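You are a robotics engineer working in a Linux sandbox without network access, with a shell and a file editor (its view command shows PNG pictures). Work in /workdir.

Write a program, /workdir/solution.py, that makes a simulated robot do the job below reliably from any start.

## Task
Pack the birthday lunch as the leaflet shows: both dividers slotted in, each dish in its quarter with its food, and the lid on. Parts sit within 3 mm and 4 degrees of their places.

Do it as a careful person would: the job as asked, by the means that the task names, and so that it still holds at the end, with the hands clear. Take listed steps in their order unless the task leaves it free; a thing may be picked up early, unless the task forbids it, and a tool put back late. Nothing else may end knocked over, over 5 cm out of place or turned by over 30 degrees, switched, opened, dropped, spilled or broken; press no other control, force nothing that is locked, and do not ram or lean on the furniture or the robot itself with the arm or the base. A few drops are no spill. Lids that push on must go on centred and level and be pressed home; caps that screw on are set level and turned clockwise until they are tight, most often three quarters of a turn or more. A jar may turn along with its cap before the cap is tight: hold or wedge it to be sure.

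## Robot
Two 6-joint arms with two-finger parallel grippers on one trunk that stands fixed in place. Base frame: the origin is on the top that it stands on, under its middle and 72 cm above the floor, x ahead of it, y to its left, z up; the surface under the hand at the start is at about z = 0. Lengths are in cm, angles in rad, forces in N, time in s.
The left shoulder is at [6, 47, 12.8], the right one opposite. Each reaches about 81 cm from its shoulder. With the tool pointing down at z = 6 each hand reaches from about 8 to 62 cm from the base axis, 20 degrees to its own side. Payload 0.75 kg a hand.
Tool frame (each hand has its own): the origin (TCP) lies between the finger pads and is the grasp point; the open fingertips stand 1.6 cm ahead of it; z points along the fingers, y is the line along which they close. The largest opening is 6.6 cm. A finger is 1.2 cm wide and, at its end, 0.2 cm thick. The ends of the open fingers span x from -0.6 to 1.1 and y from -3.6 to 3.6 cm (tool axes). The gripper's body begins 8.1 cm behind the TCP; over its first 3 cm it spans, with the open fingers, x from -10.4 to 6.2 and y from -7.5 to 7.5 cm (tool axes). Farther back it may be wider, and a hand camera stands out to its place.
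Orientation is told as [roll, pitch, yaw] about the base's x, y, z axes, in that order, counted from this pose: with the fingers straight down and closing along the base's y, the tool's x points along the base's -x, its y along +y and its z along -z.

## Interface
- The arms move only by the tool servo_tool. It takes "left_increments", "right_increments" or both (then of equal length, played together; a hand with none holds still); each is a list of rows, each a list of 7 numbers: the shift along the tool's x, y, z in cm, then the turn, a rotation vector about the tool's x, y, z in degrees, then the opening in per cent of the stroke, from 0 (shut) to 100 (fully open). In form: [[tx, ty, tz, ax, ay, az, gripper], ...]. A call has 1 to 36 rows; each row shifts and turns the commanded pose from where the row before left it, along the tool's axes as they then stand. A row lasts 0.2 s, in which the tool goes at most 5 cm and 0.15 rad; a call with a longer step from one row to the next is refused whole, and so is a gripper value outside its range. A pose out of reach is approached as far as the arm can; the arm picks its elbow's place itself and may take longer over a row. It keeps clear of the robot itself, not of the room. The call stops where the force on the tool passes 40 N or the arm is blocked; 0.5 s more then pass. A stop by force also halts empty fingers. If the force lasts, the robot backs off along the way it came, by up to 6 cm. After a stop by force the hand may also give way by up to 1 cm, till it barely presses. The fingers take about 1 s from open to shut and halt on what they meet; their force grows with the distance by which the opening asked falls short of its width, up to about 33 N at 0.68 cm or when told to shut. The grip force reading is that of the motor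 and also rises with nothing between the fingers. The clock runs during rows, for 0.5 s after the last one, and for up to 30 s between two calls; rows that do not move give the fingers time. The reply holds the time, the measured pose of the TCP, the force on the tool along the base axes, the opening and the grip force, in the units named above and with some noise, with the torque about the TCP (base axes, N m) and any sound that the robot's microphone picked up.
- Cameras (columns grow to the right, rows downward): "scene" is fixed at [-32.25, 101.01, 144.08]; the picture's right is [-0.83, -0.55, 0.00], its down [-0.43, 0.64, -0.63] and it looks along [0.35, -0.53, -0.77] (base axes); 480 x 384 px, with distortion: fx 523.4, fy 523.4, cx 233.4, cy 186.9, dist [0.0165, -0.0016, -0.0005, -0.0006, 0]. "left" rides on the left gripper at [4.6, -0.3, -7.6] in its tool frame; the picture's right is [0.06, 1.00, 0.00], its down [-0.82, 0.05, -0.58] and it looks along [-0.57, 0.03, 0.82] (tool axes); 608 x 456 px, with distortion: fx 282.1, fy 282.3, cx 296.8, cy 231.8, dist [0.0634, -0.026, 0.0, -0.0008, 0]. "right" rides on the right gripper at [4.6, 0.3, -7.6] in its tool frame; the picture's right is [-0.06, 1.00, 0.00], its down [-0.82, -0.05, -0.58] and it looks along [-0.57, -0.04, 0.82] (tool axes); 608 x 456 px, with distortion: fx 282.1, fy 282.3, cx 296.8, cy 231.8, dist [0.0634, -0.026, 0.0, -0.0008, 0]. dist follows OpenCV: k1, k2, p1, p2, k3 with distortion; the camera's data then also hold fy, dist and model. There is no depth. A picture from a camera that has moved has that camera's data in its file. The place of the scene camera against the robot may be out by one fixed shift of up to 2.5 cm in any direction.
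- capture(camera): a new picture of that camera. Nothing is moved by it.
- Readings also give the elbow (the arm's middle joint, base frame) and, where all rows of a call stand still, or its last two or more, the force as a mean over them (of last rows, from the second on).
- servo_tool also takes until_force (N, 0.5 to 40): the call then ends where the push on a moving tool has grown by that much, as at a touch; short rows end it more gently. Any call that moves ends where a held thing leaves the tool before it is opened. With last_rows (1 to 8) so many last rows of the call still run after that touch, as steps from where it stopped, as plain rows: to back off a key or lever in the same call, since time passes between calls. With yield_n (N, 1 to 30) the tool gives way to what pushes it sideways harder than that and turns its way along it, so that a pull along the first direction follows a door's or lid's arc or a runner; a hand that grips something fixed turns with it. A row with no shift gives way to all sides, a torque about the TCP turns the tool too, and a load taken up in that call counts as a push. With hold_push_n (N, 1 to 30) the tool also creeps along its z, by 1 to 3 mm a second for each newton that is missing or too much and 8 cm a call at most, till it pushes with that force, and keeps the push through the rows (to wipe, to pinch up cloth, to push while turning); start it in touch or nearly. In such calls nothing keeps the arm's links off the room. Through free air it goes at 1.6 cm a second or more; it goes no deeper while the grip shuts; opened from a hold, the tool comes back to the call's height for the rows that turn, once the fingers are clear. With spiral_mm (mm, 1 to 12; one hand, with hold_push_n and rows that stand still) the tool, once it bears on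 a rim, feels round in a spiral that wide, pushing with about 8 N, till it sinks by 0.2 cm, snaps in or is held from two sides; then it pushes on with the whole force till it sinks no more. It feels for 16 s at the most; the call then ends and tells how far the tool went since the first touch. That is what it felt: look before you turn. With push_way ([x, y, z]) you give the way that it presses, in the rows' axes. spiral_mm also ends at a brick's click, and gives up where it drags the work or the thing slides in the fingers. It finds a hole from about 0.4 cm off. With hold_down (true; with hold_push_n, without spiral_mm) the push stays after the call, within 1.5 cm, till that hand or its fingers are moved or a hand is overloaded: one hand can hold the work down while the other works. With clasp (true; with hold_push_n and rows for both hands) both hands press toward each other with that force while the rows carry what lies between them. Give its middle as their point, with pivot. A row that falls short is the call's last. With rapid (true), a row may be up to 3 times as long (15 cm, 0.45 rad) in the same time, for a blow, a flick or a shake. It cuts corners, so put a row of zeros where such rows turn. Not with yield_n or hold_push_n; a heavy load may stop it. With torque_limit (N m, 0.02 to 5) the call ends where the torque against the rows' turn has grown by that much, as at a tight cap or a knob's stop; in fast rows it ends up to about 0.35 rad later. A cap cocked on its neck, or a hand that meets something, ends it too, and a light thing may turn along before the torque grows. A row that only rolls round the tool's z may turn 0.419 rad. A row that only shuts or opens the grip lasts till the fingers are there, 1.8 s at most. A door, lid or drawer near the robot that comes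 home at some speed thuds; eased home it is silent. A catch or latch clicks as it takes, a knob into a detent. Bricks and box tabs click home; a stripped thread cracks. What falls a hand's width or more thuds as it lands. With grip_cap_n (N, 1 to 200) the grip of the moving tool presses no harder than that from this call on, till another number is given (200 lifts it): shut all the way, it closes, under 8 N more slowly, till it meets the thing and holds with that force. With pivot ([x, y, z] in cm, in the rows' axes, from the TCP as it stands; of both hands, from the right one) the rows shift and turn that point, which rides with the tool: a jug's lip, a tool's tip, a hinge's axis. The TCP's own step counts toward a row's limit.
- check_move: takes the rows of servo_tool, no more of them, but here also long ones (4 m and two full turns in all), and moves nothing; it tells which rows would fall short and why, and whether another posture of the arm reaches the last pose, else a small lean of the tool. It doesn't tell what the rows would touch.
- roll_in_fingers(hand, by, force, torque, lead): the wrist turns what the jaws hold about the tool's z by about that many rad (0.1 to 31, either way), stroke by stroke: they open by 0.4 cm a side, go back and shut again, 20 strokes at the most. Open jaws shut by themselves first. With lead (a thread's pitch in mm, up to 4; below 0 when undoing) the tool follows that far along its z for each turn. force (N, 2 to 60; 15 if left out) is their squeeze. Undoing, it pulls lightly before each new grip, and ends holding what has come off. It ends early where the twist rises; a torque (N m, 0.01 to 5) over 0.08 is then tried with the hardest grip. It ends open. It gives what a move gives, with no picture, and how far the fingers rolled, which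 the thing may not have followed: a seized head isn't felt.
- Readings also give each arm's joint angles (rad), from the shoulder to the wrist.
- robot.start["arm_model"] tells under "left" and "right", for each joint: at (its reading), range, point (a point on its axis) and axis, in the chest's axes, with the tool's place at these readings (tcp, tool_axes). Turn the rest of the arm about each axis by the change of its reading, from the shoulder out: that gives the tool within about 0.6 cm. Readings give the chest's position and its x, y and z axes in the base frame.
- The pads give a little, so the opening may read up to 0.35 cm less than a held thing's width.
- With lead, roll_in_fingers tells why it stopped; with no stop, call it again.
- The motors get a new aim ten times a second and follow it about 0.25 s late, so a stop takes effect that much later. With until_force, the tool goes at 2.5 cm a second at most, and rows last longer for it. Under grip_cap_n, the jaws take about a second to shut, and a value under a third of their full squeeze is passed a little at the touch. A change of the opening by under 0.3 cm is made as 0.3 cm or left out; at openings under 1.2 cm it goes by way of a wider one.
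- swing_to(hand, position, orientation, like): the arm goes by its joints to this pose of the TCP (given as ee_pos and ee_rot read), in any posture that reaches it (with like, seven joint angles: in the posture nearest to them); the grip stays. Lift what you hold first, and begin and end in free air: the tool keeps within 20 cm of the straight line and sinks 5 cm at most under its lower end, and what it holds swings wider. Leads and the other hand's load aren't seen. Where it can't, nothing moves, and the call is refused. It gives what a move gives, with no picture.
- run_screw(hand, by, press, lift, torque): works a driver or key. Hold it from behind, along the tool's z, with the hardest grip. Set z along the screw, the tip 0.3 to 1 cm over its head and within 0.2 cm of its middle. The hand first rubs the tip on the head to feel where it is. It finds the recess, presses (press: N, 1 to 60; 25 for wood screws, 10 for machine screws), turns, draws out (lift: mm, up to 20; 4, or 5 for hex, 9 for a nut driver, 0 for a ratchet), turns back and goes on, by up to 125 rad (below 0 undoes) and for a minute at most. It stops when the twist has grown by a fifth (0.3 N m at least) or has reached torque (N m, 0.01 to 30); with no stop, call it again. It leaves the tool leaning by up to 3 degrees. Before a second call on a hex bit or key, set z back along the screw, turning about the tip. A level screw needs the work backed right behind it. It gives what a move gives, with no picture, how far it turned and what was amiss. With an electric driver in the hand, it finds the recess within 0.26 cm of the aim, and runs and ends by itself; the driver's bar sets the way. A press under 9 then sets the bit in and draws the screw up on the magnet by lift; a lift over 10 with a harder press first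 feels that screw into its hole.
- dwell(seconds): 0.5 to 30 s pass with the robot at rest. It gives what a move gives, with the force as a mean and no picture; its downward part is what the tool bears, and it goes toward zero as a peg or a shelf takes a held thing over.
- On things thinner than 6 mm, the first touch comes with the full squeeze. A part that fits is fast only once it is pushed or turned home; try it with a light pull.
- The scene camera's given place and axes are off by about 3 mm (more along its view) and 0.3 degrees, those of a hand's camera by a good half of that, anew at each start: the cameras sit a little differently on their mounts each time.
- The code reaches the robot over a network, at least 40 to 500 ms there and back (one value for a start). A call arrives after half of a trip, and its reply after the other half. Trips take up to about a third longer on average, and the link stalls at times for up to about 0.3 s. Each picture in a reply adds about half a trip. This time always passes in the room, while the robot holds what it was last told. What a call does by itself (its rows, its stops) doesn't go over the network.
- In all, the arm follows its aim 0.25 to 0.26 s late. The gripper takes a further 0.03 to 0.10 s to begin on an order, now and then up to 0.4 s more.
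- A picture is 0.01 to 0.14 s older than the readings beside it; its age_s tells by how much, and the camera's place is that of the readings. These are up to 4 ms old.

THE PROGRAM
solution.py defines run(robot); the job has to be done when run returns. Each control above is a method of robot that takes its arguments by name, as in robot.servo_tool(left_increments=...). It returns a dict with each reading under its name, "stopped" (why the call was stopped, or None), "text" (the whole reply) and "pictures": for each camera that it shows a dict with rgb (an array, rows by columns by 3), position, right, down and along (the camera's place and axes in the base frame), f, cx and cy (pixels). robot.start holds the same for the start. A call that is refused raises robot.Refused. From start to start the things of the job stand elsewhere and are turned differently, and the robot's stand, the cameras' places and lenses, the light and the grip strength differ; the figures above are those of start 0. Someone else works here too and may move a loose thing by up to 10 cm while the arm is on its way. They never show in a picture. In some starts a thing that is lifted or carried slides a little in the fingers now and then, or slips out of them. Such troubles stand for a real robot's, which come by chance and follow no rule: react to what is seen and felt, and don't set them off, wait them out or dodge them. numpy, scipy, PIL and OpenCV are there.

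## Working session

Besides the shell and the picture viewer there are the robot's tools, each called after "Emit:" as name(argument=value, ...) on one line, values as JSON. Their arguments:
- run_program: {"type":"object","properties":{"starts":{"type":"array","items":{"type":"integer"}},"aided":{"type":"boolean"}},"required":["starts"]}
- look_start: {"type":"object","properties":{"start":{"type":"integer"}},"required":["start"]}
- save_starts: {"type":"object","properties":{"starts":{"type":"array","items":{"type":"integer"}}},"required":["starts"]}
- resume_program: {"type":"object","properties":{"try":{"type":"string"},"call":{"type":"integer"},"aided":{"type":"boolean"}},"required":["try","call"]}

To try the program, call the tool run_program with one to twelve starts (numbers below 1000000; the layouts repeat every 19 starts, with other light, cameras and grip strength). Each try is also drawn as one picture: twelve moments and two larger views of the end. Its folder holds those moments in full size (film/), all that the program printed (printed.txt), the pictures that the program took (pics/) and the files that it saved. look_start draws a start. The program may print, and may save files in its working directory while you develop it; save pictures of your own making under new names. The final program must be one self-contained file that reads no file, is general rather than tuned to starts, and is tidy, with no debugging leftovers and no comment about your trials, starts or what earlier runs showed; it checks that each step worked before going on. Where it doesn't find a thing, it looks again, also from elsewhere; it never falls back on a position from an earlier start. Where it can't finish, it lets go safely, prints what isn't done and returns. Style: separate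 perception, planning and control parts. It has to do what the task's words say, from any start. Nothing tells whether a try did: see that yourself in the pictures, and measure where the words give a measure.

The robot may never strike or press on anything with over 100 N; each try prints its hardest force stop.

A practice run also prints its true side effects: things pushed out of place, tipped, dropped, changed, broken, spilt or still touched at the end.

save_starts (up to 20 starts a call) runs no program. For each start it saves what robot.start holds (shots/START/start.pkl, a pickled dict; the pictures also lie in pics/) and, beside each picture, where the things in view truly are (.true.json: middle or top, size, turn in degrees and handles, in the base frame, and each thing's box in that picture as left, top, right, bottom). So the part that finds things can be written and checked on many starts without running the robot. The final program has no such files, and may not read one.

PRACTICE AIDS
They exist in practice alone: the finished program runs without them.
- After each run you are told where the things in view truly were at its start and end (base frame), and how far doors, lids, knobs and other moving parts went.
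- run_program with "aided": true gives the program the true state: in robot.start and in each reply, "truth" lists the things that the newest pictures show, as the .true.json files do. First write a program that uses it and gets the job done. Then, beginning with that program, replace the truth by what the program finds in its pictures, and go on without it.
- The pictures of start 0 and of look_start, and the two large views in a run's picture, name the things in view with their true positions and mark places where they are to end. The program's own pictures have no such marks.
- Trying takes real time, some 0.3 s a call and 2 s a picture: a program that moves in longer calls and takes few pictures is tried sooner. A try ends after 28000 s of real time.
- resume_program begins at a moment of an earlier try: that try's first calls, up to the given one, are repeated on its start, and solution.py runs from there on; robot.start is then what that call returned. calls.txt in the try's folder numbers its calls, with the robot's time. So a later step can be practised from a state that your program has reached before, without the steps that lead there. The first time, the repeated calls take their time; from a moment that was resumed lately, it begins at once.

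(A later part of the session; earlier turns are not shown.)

View /workdir/tmp/right_a.png

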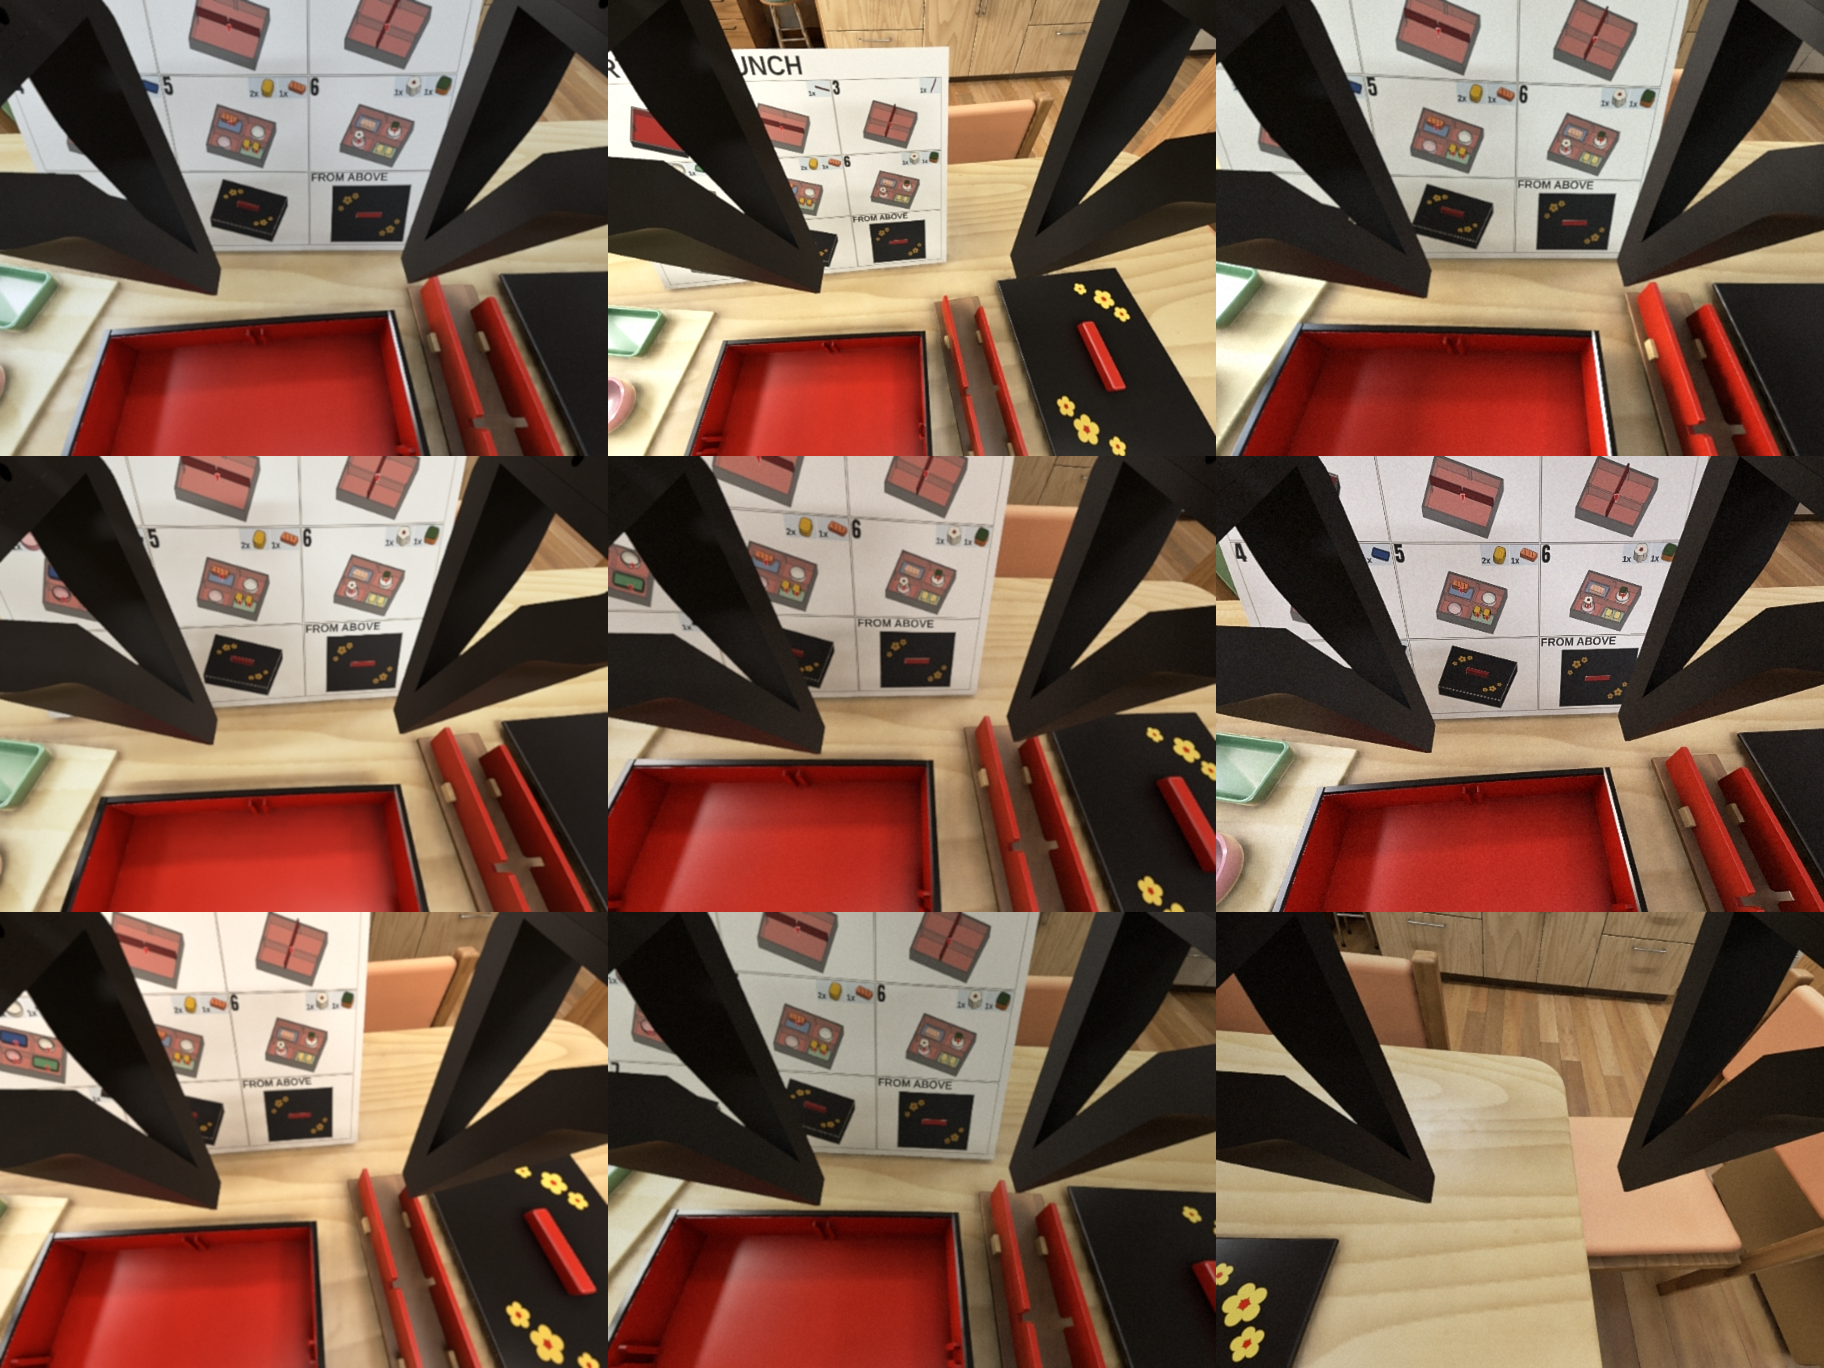

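View /workdir/tmp/left_a.png

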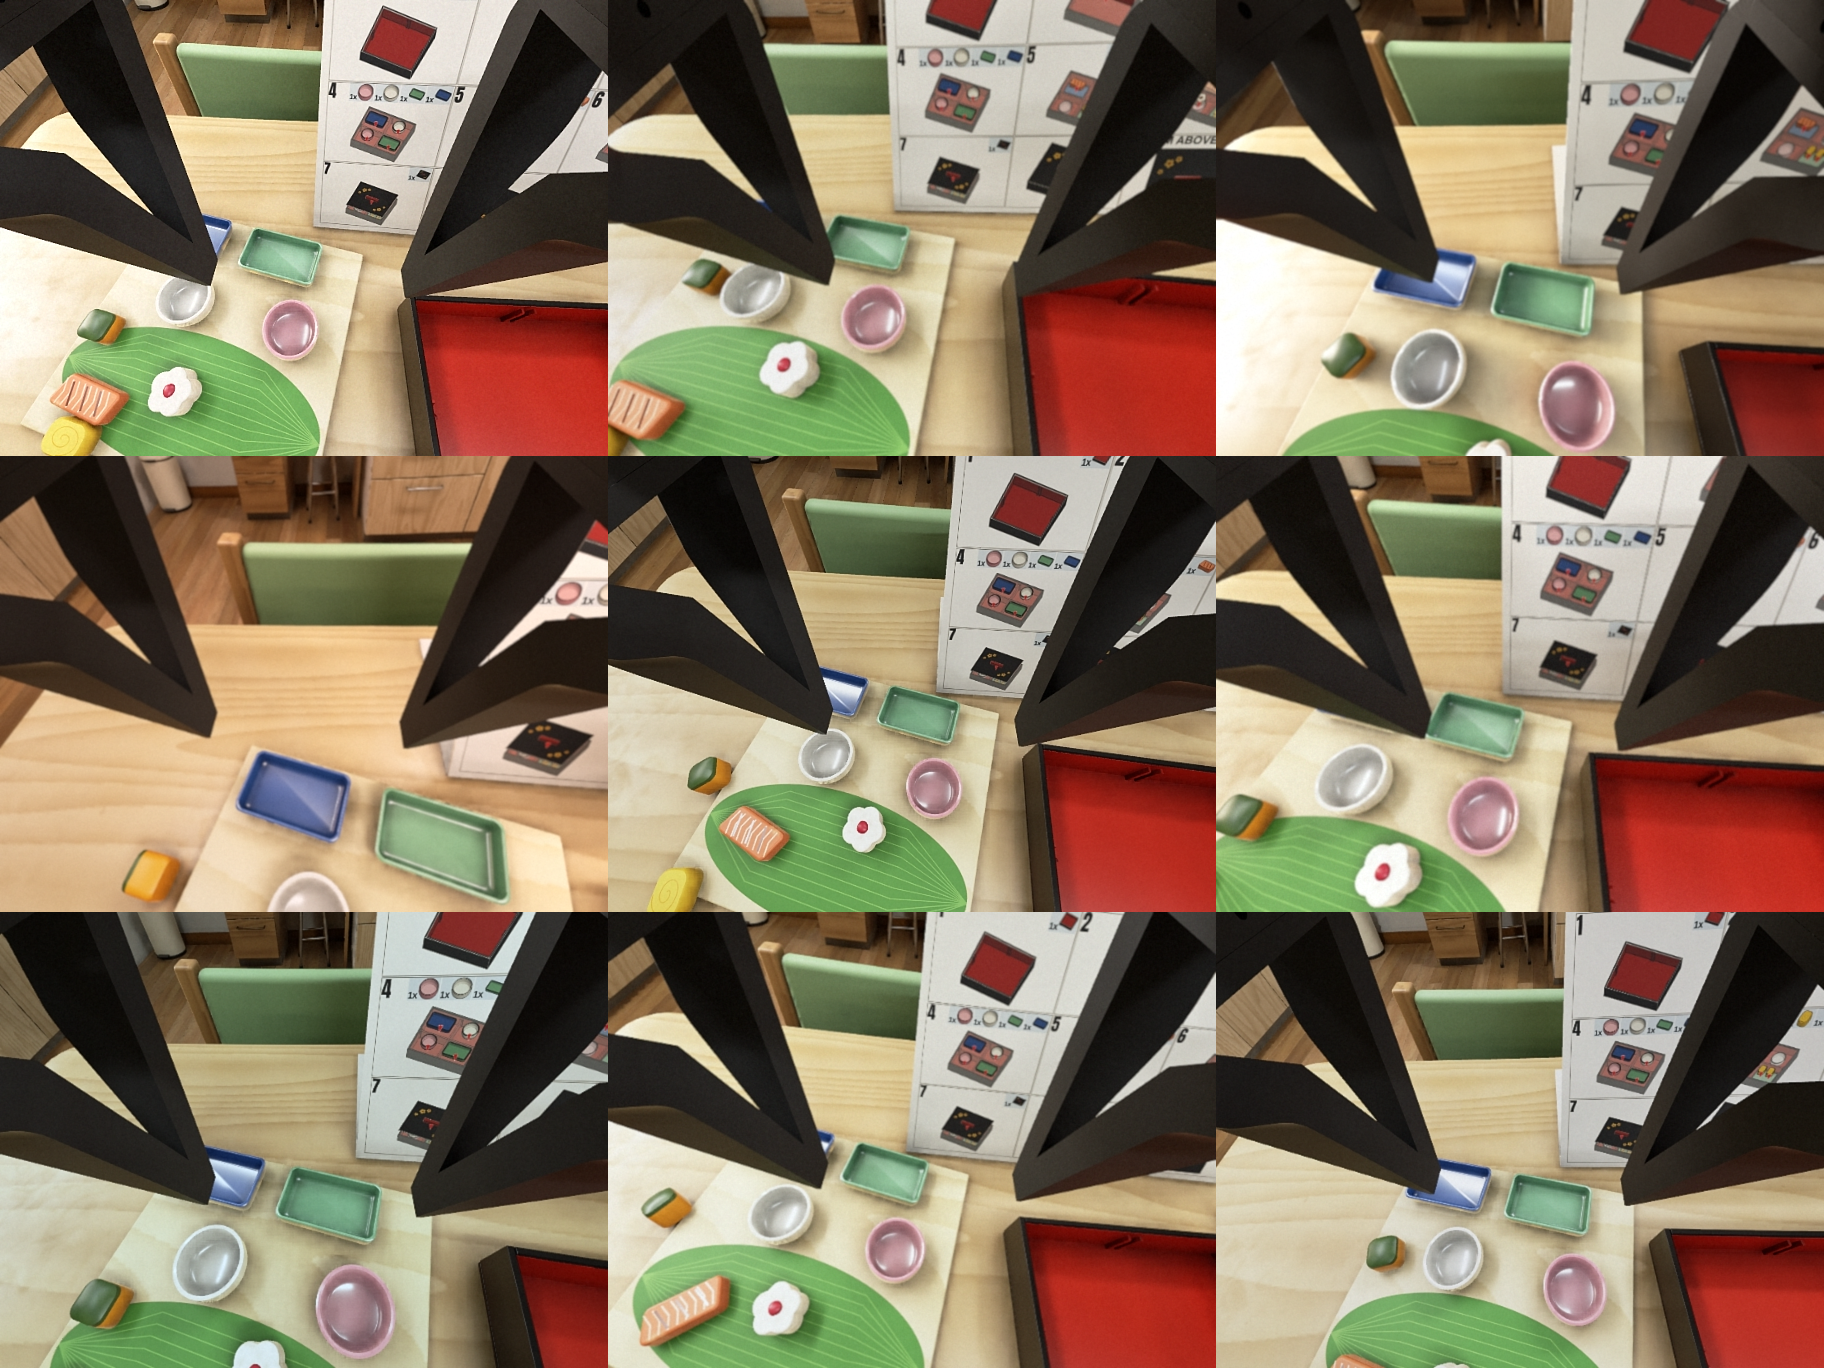

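```bash
cd /workdir; cat > solution.py <<'EOF'
import numpy as np, pickle, json
from scipy.spatial.transform import Rotation as Rot
R0 = np.diag([-1.,1.,-1.])
def rpy2R(r): return Rot.from_euler('xyz', r).as_matrix() @ R0
LOG=[]
def run(robot):
    print({k:v for k,v in robot.start.items() if k not in ('pictures','text','arm_model')})
    print([m for m in dir(robot) if not m.startswith('_')])
    st={'r':robot.start}
    cmd={h:[np.array(robot.start[h+'_ee_pos'],float), rpy2R(robot.start[h+'_ee_rot'])] for h in ('left','right')}
    def move(h,p,rpy,g=100):
        p0,Ra=cmd[h]; R1=rpy2R(np.radians(rpy)); p=np.array(p,float)
        rv=Rot.from_matrix(Ra.T@R1).as_rotvec()
        n=int(max(np.linalg.norm(p-p0)/3.0,np.linalg.norm(rv)/0.12))+1
        rows=[];R=Ra
        for i in range(n):
            rows.append(list(R.T@(p-p0)/n)+list(np.degrees(rv)/n)+[g]); R=R@Rot.from_rotvec(rv/n).as_matrix()
        r=robot.servo_tool(**{h+'_increments':rows})
        cmd[h]=[p,R1]
        print('cmd',p,rpy,'->',r[h+'_ee_pos'],np.degrees(r[h+'_ee_rot']).round(2),r[h+'_ft_force'],r['stopped'],list(r['pictures']),r['time'])
        return r
    def cap(h):
        r=robot.capture(camera=h); LOG.append(r); return r
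    r=move('right',[34,-8,22],[0,0,0]); print(r['text']); print(r.keys())
    r=cap('right'); print(r['text']); print(r.keys())
    move('right',[42,-2,17],[0,-25,0]); cap('right')
    move('right',[46,-2,16],[0,-25,0]); cap('right')
    move('right',[46,-14,16],[0,-25,0]); cap('right')
    move('right',[34,-14,20],[0,10,0]); cap('right')
    move('right',[26,-22,14],[0,20,0]); cap('right')
    move('right',[26,-38,18],[0,20,0]); cap('right')
    move('left',[46,11,16],[0,-25,0]); cap('left')
    move('left',[25,30,20],[0,25,0]); cap('left')
    move('left',[24,-3,18],[0,25,0]); cap('left')
    pickle.dump(LOG,open('log.pkl','wb'))
EOF
```

```text
(no output)
```

Emit:
run_program(starts=[0], aided=true)

```text
start 0: the program ran to its end; ended at 23 s after 20 calls; force stops 0; side effects: none; picture: runs/002_start0/film.png
truly, at the start (base frame, cm): lacquer lunch case middle [27.2, -3.6, 2.8], turned -88.0 degrees; long divider middle [29.5, -20.0, 2.8], turned 0.0 degrees; short divider middle [29.5, -24.4, 2.8], turned 0.0 degrees; blue oblong dish middle [44.2, 35.3, 1.8], turned -102.0 degrees; green oblong dish middle [41.6, 23.1, 1.8], turned -102.0 degrees; white round dish middle [35.4, 33.1, 2.2], turned -102.0 degrees; pink round dish middle [32.8, 20.8, 2.2], turned -102.0 degrees; grilled salmon piece middle [25.5, 39.8, 1.8], turned -102.0 degrees; omelette slice middle [22.4, 39.8, 2.0], turned 169.0 degrees; omelette slice middle [19.3, 25.5, 2.0], turned 138.0 degrees; simmered pumpkin piece middle [32.0, 41.5, 2.3], turned -102.0 degrees; moulded rice middle [26.6, 31.4, 2.4], turned -156.0 degrees; lacquer lid middle [30.5, -38.5, 1.5], turned 0.0 degrees; divider stand middle [29.5, -22.2, 1.0], turned 0.0 degrees;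 birthday lunch leaflet middle [56.2, -1.8, 13.3], turned -92.0 degrees; cypress serving board middle [33.0, 29.5, 0.4], turned -102.0 degrees
truly, at the end (base frame, cm): lacquer lunch case middle [27.2, -3.6, 2.8], turned -88.0 degrees; long divider middle [29.5, -20.0, 2.8], turned 0.0 degrees; short divider middle [29.5, -24.4, 2.8], turned 0.0 degrees; blue oblong dish middle [44.2, 35.3, 1.8], turned -102.0 degrees; green oblong dish middle [41.6, 23.1, 1.8], turned -102.0 degrees; white round dish middle [35.4, 33.1, 2.2], turned -102.0 degrees; pink round dish middle [32.8, 20.8, 2.2], turned -102.0 degrees; grilled salmon piece middle [25.5, 39.8, 1.8], turned -102.0 degrees; omelette slice middle [22.4, 39.8, 2.0], turned 169.0 degrees; omelette slice middle [19.3, 25.5, 2.0], turned 138.0 degrees; simmered pumpkin piece middle [32.0, 41.5, 2.3], turned -102.0 degrees; moulded rice middle [26.6, 31.4, 2.4], turned -156.0 degrees; lacquer lid middle [30.5, -38.5, 1.5], turned 0.0 degrees; divider stand middle [29.5, -22.2, 1.0], turned 0.0 degrees; birthday lunch leaflet middle [56.2, -1.8, 13.3], turned -92.0 degrees; cypress serving board middle [33.0, 29.5, 0.4], turned -102.0 degrees
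 'foot_top_z': [0.0, 26.5]}, {'name': 'cypress serving board', 'centre': [33.0, 29.5, 0.4], 'size': [29.0, 27.0, 0.8], 'yaw': -102.0, 'tilt': 0, 'foot_top_z': [0.0, 0.8]}]}
['Refused', 'start']
cmd [34. -8. 22.] [0, 0, 0] -> [34.04, -8.23, 21.96] [-0.4   0.4   0.17] [-0.8, -1.8, -1.6] None [] 0.9
time: 0.9
left_ee_pos: [30.61, 17.68, 26.64]
left_ee_rot: [0.012, 0.01, -0.004]
left_ft_force: [-0.3, 0.4, -1.6]
left_moment: [-0.01, -0.01, 0.01]
left_grip_width: 6.59
left_finger_force: 0.0
left_joint angles: [0.873, 0.101, 0.0, 1.318, 0.0, 1.74, 0.867]
left_elbow: [11.69, 40.1, 42.09]
right_ee_pos: [34.04, -8.23, 21.96]
right_ee_rot: [-0.007, 0.007, 0.003]
right_ft_force: [-0.8, -1.8, -1.6]
right_moment: [-0.05, 0.0, 0.02]
right_grip_width: 6.59
right_finger_force: 0.0
right_joint angles: [0.944, 0.45, 0.0, 0.962, 0.002, 1.738, 0.941]
right_elbow: [16.8, -32.12, 37.22]
right joints allow a turn about the tool's z of: [2.094, -4.014]
chest position: [0.01, 0.02, 12.8]
chest axes: [[1.0, 0.0, 0.0], [0.0, 1.0, 0.0], [0.0, 0.0, 1.0]]
dict_keys(['stopped', 'text', 'time', 'left_ee_pos', 'left_ee_rot', 'left_ft_force', 'left_moment', 'left_grip_width', 'left_finger_force', 'left_joint angles', 'left_elbow', 'right_ee_pos', 'right_ee_rot', 'right_ft_force', 'right_moment', 'right_grip_width', 'right_finger_force', 'right_joint angles', 'right_elbow', "right joints allow a turn about the tool's z of", 'chest position', 'chest axes', 'truth', 'pictures'])
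taken
dict_keys(['stopped', 'text', 'taken', 'truth', 'pictures'])
cmd [42. -2. 17.] [0, -25, 0] -> [41.8, -2.45, 17.14] [  0.   -24.52  -0.11] [-2.0, -4.0, -0.4] None [] 3.0
cmd [46. -2. 16.] [0, -25, 0] -> [45.97, -2.26, 16.23] [  0.17 -25.1   -0.4 ] [-3.1, -4.3, -0.5] None [] 4.7
cmd [ 46. -14.  16.] [0, -25, 0] -> [46.04, -13.79, 15.19] [ -0.52 -24.29  -0.11] [2.4, 4.4, 0.5] None [] 6.8
cmd [ 34. -14.  20.] [0, 10, 0] -> [34.08, -13.97, 19.15] [-0.8  10.49 -0.17] [0.5, -0.2, -1.4] None [] 9.2
cmd [ 26. -22.  14.] [0, 20, 0] -> [26.13, -21.95, 13.79] [-0.29 20.11 -0.17] [2.0, 2.4, 1.2] None [] 11.3
cmd [ 26. -38.  18.] [0, 20, 0] -> [26.28, -37.8, 17.85] [ 0.8  19.88  0.11] [2.5, 1.1, 0.9] None [] 13.7
cmd [46. 11. 16.] [0, -25, 0] -> [45.75, 11.14, 15.99] [  0.23 -24.29  -0.52] [-2.7, 2.2, -1.4] None [] 16.1
cmd [25. 30. 20.] [0, 25, 0] -> [25.22, 29.97, 19.88] [ 0.   24.69 -0.17] [1.0, -1.1, -0.1] None [] 19.3
cmd [24. -3. 18.] [0, 25, 0] -> [24.04, -2.16, 17.94] [ 0.29 24.58  0.17] [-0.8, 3.3, -1.3] None [] 22.9
```

```bash
cd /workdir; ls -R runs/002_start0 | head -80; cat runs/002_start0/calls.txt | cut -c1-200; head -c 1500 runs/002_start0/printed.txt; cat runs/002_start0/pics/*right*.true.json | head -c 1500
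```

```text
runs/002_start0:
calls.txt
film
film.png
log.pkl
pics
printed.txt
solution.py

runs/002_start0/film:
00_0s.png
01_0s.png
02_7s.png
03_7s.png
04_7s.png
05_14s.png
06_14s.png
07_19s.png
08_19s.png
09_19s.png
10_23s.png
11_23s.png

runs/002_start0/pics:
000_left.json
000_left.png
000_right.json
000_right.png
000_scene.json
000_scene.png
002_right.json
002_right.png
004_right.json
004_right.png
006_right.json
006_right.png
009_right.json
009_right.png
011_right.json
011_right.png
013_right.json
013_right.png
016_right.json
016_right.png
018_left.json
018_left.png
021_left.json
021_left.png
023_left.json
023_left.png
1 0.9 s servo_tool
2 1.1 s capture
3 3.0 s servo_tool
4 3.3 s capture
5 4.7 s servo_tool
6 4.9 s capture
7 6.8 s servo_tool
8 7.0 s capture
9 9.2 s servo_tool
10 9.4 s capture
11 11.3 s servo_tool
12 11.6 s capture
13 13.7 s servo_tool
14 13.9 s capture
15 16.1 s servo_tool
16 16.5 s capture
17 19.3 s servo_tool
18 19.6 s capture
19 22.9 s servo_tool
20 23.1 s capture
{'stopped': None, 'time': 0.0, 'left_ee_pos': [30.61, 17.67, 26.64], 'left_ee_rot': [0.012, 0.01, -0.004], 'left_ft_force': [0.1, 0.5, -0.5], 'left_moment': [0.01, 0.01, 0.0], 'left_grip_width': 6.59, 'left_finger_force': 0.0, 'left_joint angles': [0.873, 0.101, 0.0, 1.318, 0.0, 1.74, 0.867], 'left_elbow': [11.79, 40.1, 42.1], 'right_ee_pos': [34.2, -8.54, 21.97], 'right_ee_rot': [-0.014, 0.01, 0.004], 'right_ft_force': [-0.4, 0.3, 0.0], 'right_moment': [-0.02, 0.0, 0.01], 'right_grip_width': 6.59, 'right_finger_force': 0.1, 'right_joint angles': [0.939, 0.45, 0.0, 0.963, 0.0, 1.747, 0.934], 'right_elbow': [16.89, -32.2, 37.19], 'chest position': [0.01, 0.02, 12.8], 'chest axes': [[1.0, -0.0004, 0.0], [0.0004, 1.0, 0.0], [0.0, 0.0, 1.0]], 'truth': [{'name': 'lacquer lunch case', 'centre':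 [27.2, -3.6, 2.8], 'size': [24.0, 19.6, 5.5], 'yaw': -88.0, 'tilt': 0, 'foot_top_z': [0.0, 5.5]}, {'name': 'long divider', 'centre': [29.5, -20.0, 2.8], 'size': [22.7, 0.5, 4.0], 'yaw': 0.0, 'tilt': 0, 'foot_top_z': [0.8, 4.8]}, {'name': 'short divider', 'centre': [29.5, -24.4, 2.8], 'size': [18.3, 0.5, 4.0], 'yaw': 0.0, 'tilt': 0, 'foot_top_z': [0.8, 4.8]}, {'name': 'blue oblong dish', 'centre': [44.2, 35.3, 1.8], 'size': [9.6, 5.8, 2.0], 'yaw': -102.0, 'tilt': 0, 'foot_top_z': [0.8, 2.8]}, {'name': 'green oblong dish', 'centre': [41.6, 23.1, 1.8], 'size': [9.6, 5.8, 2.0], 'yaw': -102.0, 'tilt': 0, 'foot_top_z': [0.8, 2.8]}, {'name': 'white round dish', 'centre': [35.4, 33.1, 2.2], 'size': cat: 'runs/002_start0/pics/*right*.true.json': No such file or directory
```

View /workdir/runs/002_start0/film.png

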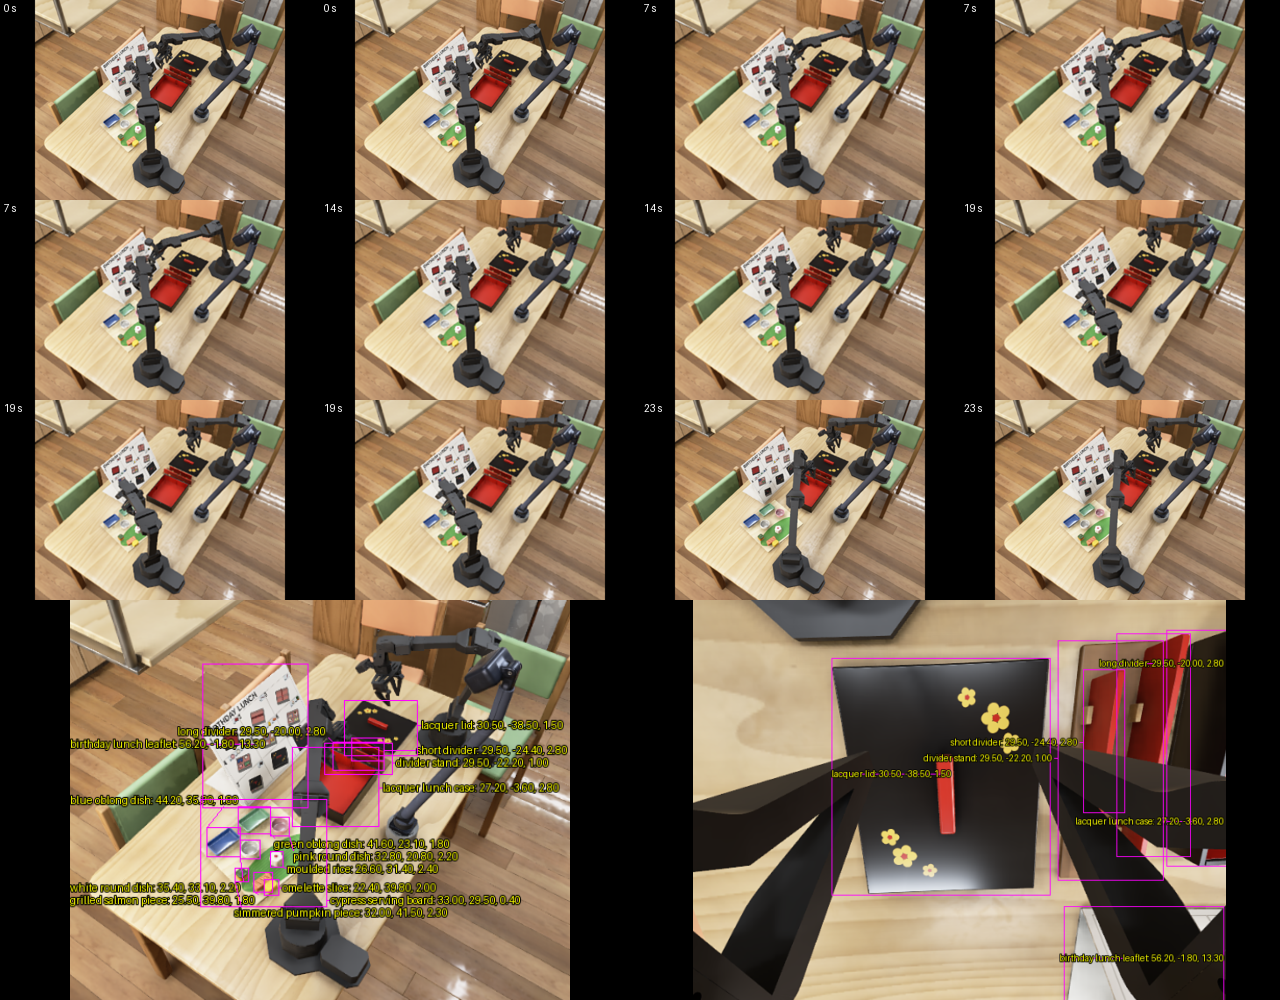

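```bash
cd /workdir; cat > mont.py <<'EOF'
import sys
from PIL import Image, ImageDraw
def mont(files,out,cols=3,scale=1.0,rot=True):
    ims=[]
    for f in files:
        im=Image.open(f).convert('RGB')
        if rot and 'scene' not in f and 'film' not in f: im=im.rotate(180)
        im=im.resize((int(im.width*scale),int(im.height*scale)),Image.LANCZOS)
        ImageDraw.Draw(im).text((3,3),f.split('/')[-1],fill=(255,255,0))
        ims.append(im)
    w=max(i.width for i in ims);h=max(i.height for i in ims)
    W=Image.new('RGB',(w*min(cols,len(ims)),h*((len(ims)+cols-1)//cols)))
    for i,im in enumerate(ims): W.paste(im,((i%cols)*w,(i//cols)*h))
    W.save(out)
if __name__=='__main__':
    mont(sys.argv[4:],sys.argv[1],int(sys.argv[2]),float(sys.argv[3]))
EOF
P=runs/002_start0/pics; python3 mont.py tmp/m.png 3 1 $P/004_right.png $P/006_right.png $P/009_right.png $P/018_left.png $P/011_right.png $P/013_right.png $P/021_left.png $P/023_left.png $P/016_right.png
```

```text
(no output)
```

View /workdir/tmp/m.png

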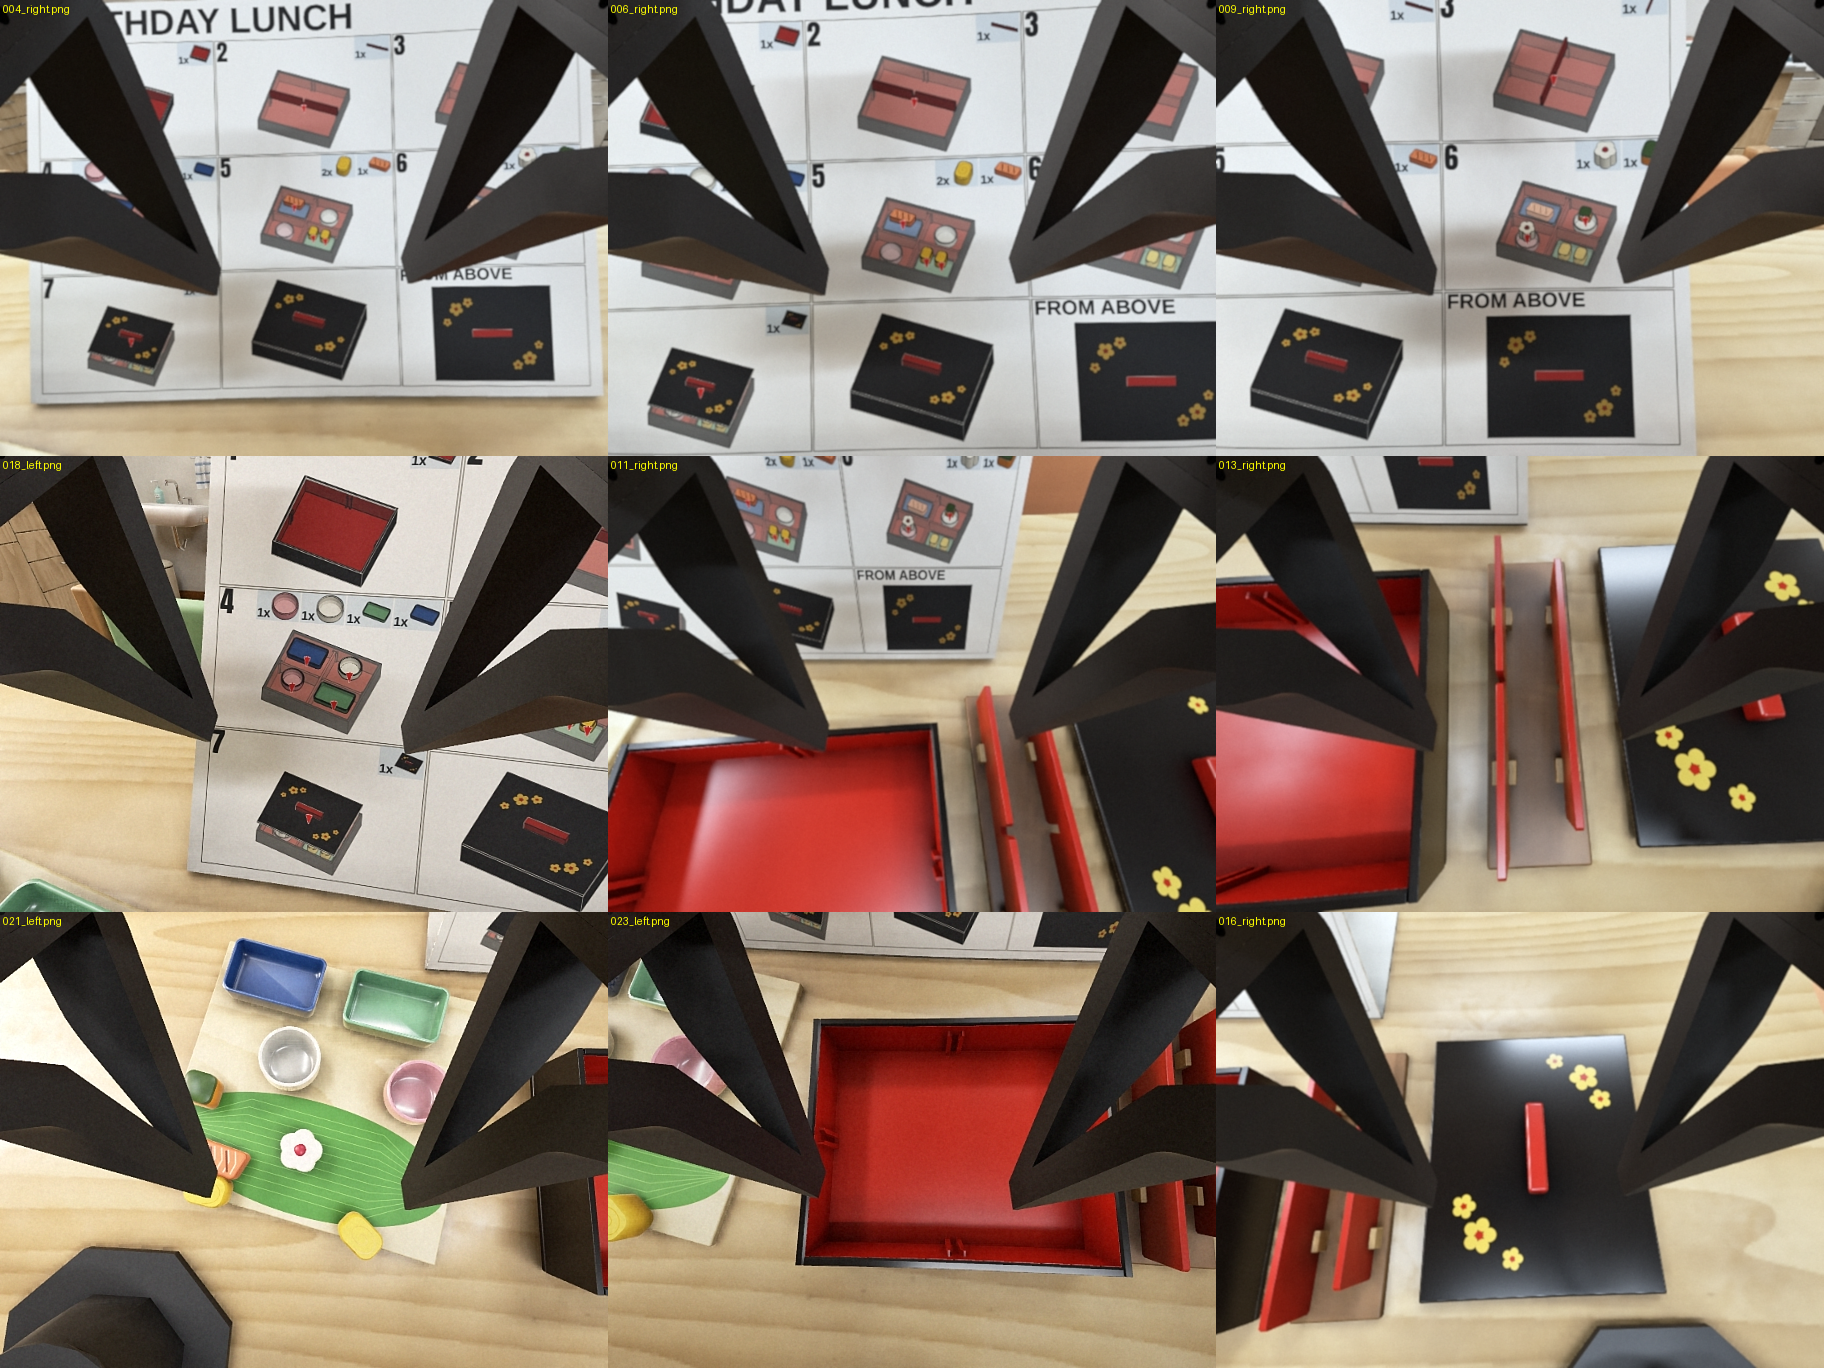

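```bash
cd /workdir; python3 -c "
import json,pickle
for s in range(19):
    d=json.load(open(f'shots/{s}/pics/000_scene.true.json'))
    st=pickle.load(open(f'shots/{s}/start.pkl','rb'))
    print(s,[(t['name'][:12],t['tilt']) for t in d['things'] if t['tilt']], st['left_ee_pos'],st['right_ee_pos'],st['chest position'],st['pictures']['left']['f'],st['pictures']['left']['rgb'].shape, st['arm_model']['left']['point'][1])
"
cat > devlib.py <<'EOF'
import numpy as np, pickle, json
from scipy.spatial.transform import Rotation as Rot
R0 = np.diag([-1.,1.,-1.])
def rpy2R(r): return Rot.from_euler('xyz', r).as_matrix() @ R0
class Dev:
    def __init__(s,robot):
        s.robot=robot; s.log=[]; s.last=robot.start
        s.cmd={h:[np.array(robot.start[h+'_ee_pos'],float), rpy2R(robot.start[h+'_ee_rot'])] for h in ('left','right')}
        s.g={'left':100,'right':100}
        s.truth={t['name']:t for t in robot.start.get('truth',[])}
    def move(s,h,p,rpy,g=None,step=3.0,verbose=False,still=0,**kw):
        if g is None: g=s.g[h]
        s.g[h]=g
        p0,Ra=s.cmd[h]; R1=rpy2R(np.radians(rpy)) if np.ndim(rpy)==1 else rpy; p=np.array(p,float)
        rv=Rot.from_matrix(Ra.T@R1).as_rotvec()
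        n=int(max(np.linalg.norm(p-p0)/step,np.linalg.norm(rv)/0.12))+1
        rows=[];R=Ra
        for i in range(n):
            rows.append(list(R.T@(p-p0)/n)+list(np.degrees(rv)/n)+[g]); R=R@Rot.from_rotvec(rv/n).as_matrix()
        rows+= [[0]*6+[g]]*still
        for k in range(0,len(rows),36):
            r=s.robot.servo_tool(**{h+'_increments':rows[k:k+36]},**kw)
        s.cmd[h]=[p,R1]; s.last=r
        s.log.append(('move',h,p,R1,r))
        if verbose or r['stopped']: print('cmd',p.round(2),'->',r[h+'_ee_pos'],np.degrees(r[h+'_ee_rot']).round(2),r[h+'_ft_force'],r['stopped'],r['time'])
        return r
    def cap(s,h,tag=''):
        r=s.robot.capture(camera=h); s.log.append(('cap',h,tag,s.last,r)); return r
    def save(s): pickle.dump((s.robot.start,s.log),open('log.pkl','wb'))
EOF
cat > e1.py <<'EOF'
def run(robot):
    d=Dev(robot); L=d.truth['birthday lunch leaflet']; c=L['centre']
    x0=c[0]-9.65
    d.move('left',[25,25,25],[0,0,0])
    rng=np.random.default_rng(0)
    d.move('right',[38,c[1],18],[0,-25,0])
    for k,dy in enumerate((13.3,0,-13.3)):
        for j in range(6):
            e=rng.uniform(-0.6,0.6,3)*[0.3,1,1]
            d.move('right',np.array([x0+1.3,c[1]+dy,11.3])+e,[0,-28,0],verbose=True,still=2); d.cap('right',f'p{k+4}')
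    d.move('right',[30,-25,25],[0,0,0])
    # gripper shape seen from the other hand
    d.move('right',[28,-8,22],[0,0,90],g=100,still=3)
    d.move('left',[28,14,24],[0,-50,-90],verbose=True,still=2); d.cap('left','grip_y')
    d.move('right',[28,-8,22],[0,0,0],still=2); d.cap('left','grip_x')
    d.move('right',[28,-8,22],[0,0,90],still=2,g=30); d.cap('left','grip_y30')
    for g in (100,80,60,40,20,0):
        d.move('right',[28,-8,22],[0,0,90],still=6,g=g); d.cap('right',f'open{g}')
    d.save()
EOF
cat devlib.py e1.py > solution.py
```

```text
0 [] [30.61, 17.67, 26.64] [34.2, -8.54, 21.97] [0.01, 0.02, 12.8] 282.1 (456, 608, 3) [6.0, 47.0, 0.0]
1 [] [28.87, 0.9, 21.95] [30.35, -28.83, 34.72] [-0.02, 0.0, 12.8] 282.1 (456, 608, 3) [6.0, 47.0, 0.0]
2 [('grilled salm', 18), ('omelette sli', 25)] [37.15, 18.93, 22.12] [33.25, -11.61, 22.05] [-0.0, -0.02, 12.79] 282.1 (456, 608, 3) [6.0, 47.0, 0.0]
3 [('omelette sli', 18), ('simmered pum', 90)] [42.41, 33.25, 22.04] [35.01, -4.89, 21.92] [-0.03, 0.02, 12.81] 282.1 (456, 608, 3) [6.0, 47.0, 0.0]
4 [('simmered pum', 18)] [30.97, 16.93, 27.02] [32.08, -14.42, 22.07] [-0.01, -0.0, 12.8] 282.1 (456, 608, 3) [6.0, 47.0, 0.0]
5 [] [32.77, 12.88, 22.04] [33.96, -9.49, 22.04] [-0.01, 0.01, 12.8] 282.1 (456, 608, 3) [6.0, 47.0, 0.0]
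6 [] [34.25, 8.2, 21.96] [31.41, -27.57, 24.85] [0.01, 0.01, 12.8] 282.1 (456, 608, 3) [6.0, 47.0, 0.0]
7 [('simmered pum', 28)] [31.47, 16.0, 25.66] [31.49, -15.76, 22.18] [0.0, -0.01, 12.8] 282.1 (456, 608, 3) [6.0, 47.0, 0.0]
8 [('omelette sli', 26)] [33.43, 38.9, 26.5] [39.58, -47.01, 20.36] [-0.0, 0.02, 12.78] 282.1 (456, 608, 3) [6.0, 47.0, 0.0]
9 [('simmered pum', 19)] [31.49, 15.81, 22.07] [32.2, -14.39, 24.88] [0.01, -0.01, 12.8] 282.1 (456, 608, 3) [6.0, 47.0, 0.0]
10 [('simmered pum', 26)] [31.35, 16.2, 26.0] [34.03, -9.04, 21.99] [-0.01, -0.0, 12.81] 282.1 (456, 608, 3) [6.0, 47.0, 0.0]
11 [] [35.63, 35.2, 30.7] [35.14, -3.55, 21.96] [-0.0, -0.01, 12.78] 282.1 (456, 608, 3) [6.0, 47.0, 0.0]
12 [('simmered pum', 29)] [36.47, 20.29, 22.12] [34.24, -8.68, 22.0] [0.02, -0.0, 12.79] 282.1 (456, 608, 3) [6.0, 47.0, 0.0]
13 [] [35.0, 4.46, 21.99] [39.4, -29.39, 22.15] [0.01, 0.02, 12.79] 282.1 (456, 608, 3) [6.0, 47.0, 0.0]
14 [] [36.15, 20.9, 22.12] [31.92, -14.92, 27.76] [-0.02, 0.0, 12.8] 282.1 (456, 608, 3) [6.0, 47.0, 0.0]
15 [('simmered pum', 90)] [29.94, 18.81, 26.57] [33.63, -10.59, 21.98] [-0.0, -0.02, 12.8] 282.1 (456, 608, 3) [6.0, 47.0, 0.0]
16 [] [29.96, 18.81, 28.28] [32.25, -14.21, 22.11] [0.02, -0.02, 12.8] 282.1 (456, 608, 3) [6.0, 47.0, 0.0]
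17 [] [34.63, 6.47, 21.96] [36.83, -19.5, 22.09] [-0.01, -0.0, 12.8] 282.1 (456, 608, 3) [6.0, 47.0, 0.0]
18 [] [35.03, 3.95, 21.94] [34.39, -23.6, 22.17] [-0.01, 0.02, 12.81] 282.1 (456, 608, 3) [6.0, 47.0, 0.0]
```

Emit:
run_program(starts=[1], aided=true)

```text
start 1: the program ran to its end; ended at 81 s after 58 calls; force stops 0; side effects: none; picture: runs/003_start1/film.png
truly, at the start (base frame, cm): lacquer lunch case middle [26.6, -18.3, 2.8], turned -95.0 degrees; long divider middle [28.4, -34.9, 2.8], turned 1.0 degrees; short divider middle [28.5, -39.3, 2.8], turned 1.0 degrees; blue oblong dish middle [44.2, 20.3, 1.8], turned -102.0 degrees; green oblong dish middle [41.6, 8.1, 1.8], turned -102.0 degrees; white round dish middle [35.4, 18.1, 2.2], turned -102.0 degrees; pink round dish middle [32.8, 5.8, 2.2], turned -102.0 degrees; grilled salmon piece middle [25.5, 24.8, 1.8], turned -102.0 degrees; omelette slice middle [23.0, 26.9, 2.0], turned 169.0 degrees; omelette slice middle [8.9, 4.2, 1.2], turned 155.0 degrees; simmered pumpkin piece middle [37.1, 24.2, 2.3], turned 166.0 degrees; moulded rice middle [28.5, 12.6, 2.4], turned -102.0 degrees; lacquer lid middle [30.5, -53.5, 1.5], turned 0.0 degrees; cypress serving board middle [33.0, 14.5, 0.4], turned -102.0 degrees; birthday lunch leaflet middle [56.8, -15.8, 13.3], turned -91.0 degrees; divider stand middle [28.5, -37.1, 1.0], turned 1.0 degrees
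truly, at the end (base frame, cm): lacquer lunch case middle [26.6, -18.3, 2.8], turned -95.0 degrees; long divider middle [28.4, -34.9, 2.8], turned 1.0 degrees; short divider middle [28.5, -39.3, 2.8], turned 1.0 degrees; blue oblong dish middle [44.2, 20.3, 1.8], turned -102.0 degrees; white round dish middle [35.4, 18.1, 2.2], turned -102.0 degrees; pink round dish middle [32.8, 5.8, 2.2], turned -102.0 degrees; grilled salmon piece middle [25.5, 24.8, 1.8], turned -102.0 degrees; omelette slice middle [23.0, 26.9, 2.0], turned 169.0 degrees; omelette slice middle [8.9, 4.2, 1.2], turned 155.0 degrees; moulded rice middle [28.5, 12.6, 2.4], turned -102.0 degrees; lacquer lid middle [30.5, -53.5, 1.5], turned 0.0 degrees; cypress serving board middle [33.0, 14.5, 0.4], turned -102.0 degrees; birthday lunch leaflet middle [56.8, -15.8, 13.3], turned -91.0 degrees; divider stand middle [28.5, -37.1, 1.0], turned 1.0 degrees
cmd [48.5  -2.78 10.75] -> [48.5, -2.98, 10.53] [ -0.52 -27.62  -0.11] [-1.2, -3.5, 1.0] None 7.7
cmd [48.28 -2.12 11.8 ] -> [48.4, -2.2, 11.6] [ -0.29 -28.02  -0.17] [-3.0, -3.4, -1.1] None 9.5
cmd [48.49 -2.22 11.35] -> [48.39, -2.17, 11.3] [ -0.57 -27.9    0.  ] [-2.6, -3.4, -0.7] None 11.6
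cmd [48.61 -2.12 10.7 ] -> [48.61, -1.92, 11.08] [  0.11 -28.3    0.11] [1.2, 0.2, 1.5] None 13.5
cmd [48.58 -3.06 11.58] -> [48.57, -2.96, 9.89] [ -1.6  -27.1    0.63] [4.3, 6.4, 0.7] None 15.5
cmd [48.33 -2.06 11.35] -> [48.38, -2.19, 11.2] [ -0.4  -27.9    0.17] [-3.2, -3.8, -0.7] None 17.4
cmd [ 48.38 -15.89  10.73] -> [48.33, -15.92, 9.7] [ -0.8  -27.1   -0.17] [3.6, 3.2, -1.2] None 20.2
cmd [ 48.31 -15.6   11.48] -> [48.24, -15.92, 9.95] [ -1.32 -26.87   0.23] [0.6, 0.7, -2.1] None 22.2
cmd [ 48.49 -15.94  11.9 ] -> [48.17, -15.94, 10.41] [ -1.32 -26.87   0.57] [-0.2, 0.1, -2.0] None 24.0
cmd [ 48.62 -15.58  11.48] -> [48.37, -15.75, 10.8] [ -0.8  -27.33   0.34] [-1.1, -1.7, -0.7] None 25.9
cmd [ 48.52 -15.93  10.86] -> [48.37, -15.81, 10.44] [ -0.4  -27.5    0.23] [1.7, 1.8, 0.9] None 27.8
cmd [ 48.53 -15.77  11.07] -> [48.35, -15.86, 10.44] [ -0.52 -27.39   0.11] [-0.1, -0.2, -1.2] None 29.7
cmd [ 48.44 -28.63  11.82] -> [48.58, -28.61, 11.2] [ -0.29 -27.22  -0.17] [2.8, 1.7, -0.1] None 32.5
cmd [ 48.4  -29.01  11.09] -> [48.41, -28.81, 10.61] [  0.   -27.22  -0.06] [2.1, 1.1, -0.2] None 34.5
cmd [ 48.48 -29.29  11.17] -> [48.5, -29.13, 10.59] [ -0.17 -27.22  -0.11] [3.1, 0.5, -0.8] None 36.4
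cmd [ 48.59 -29.43  11.45] -> [48.48, -29.24, 10.6] [ -0.29 -27.1    0.11] [0.5, 0.6, -1.5] None 38.4
cmd [ 48.3  -28.7   11.64] -> [48.12, -28.83, 10.63] [ -0.29 -26.7   -0.11] [0.5, -0.4, -1.8] None 40.4
cmd [ 48.36 -28.65  10.77] -> [48.43, -28.71, 10.85] [  0.23 -27.79  -0.4 ] [0.4, 0.1, 0.9] None 42.2
cmd [28. 14. 24.] -> [27.97, 14.25, 24.42] [  0.8  -50.59 -90.53] [-1.2, 0.4, -0.4] None 53.7
```

```bash
cd /workdir; P=runs/003_start1/pics; F=($(ls $P/*.png | grep -v 000_)); python3 mont.py tmp/m.png 3 1 ${F[1]} ${F[7]} ${F[13]} ${F[18]} ${F[19]} ${F[20]} ${F[21]} ${F[24]} ${F[26]}
```

```text
(no output)
```

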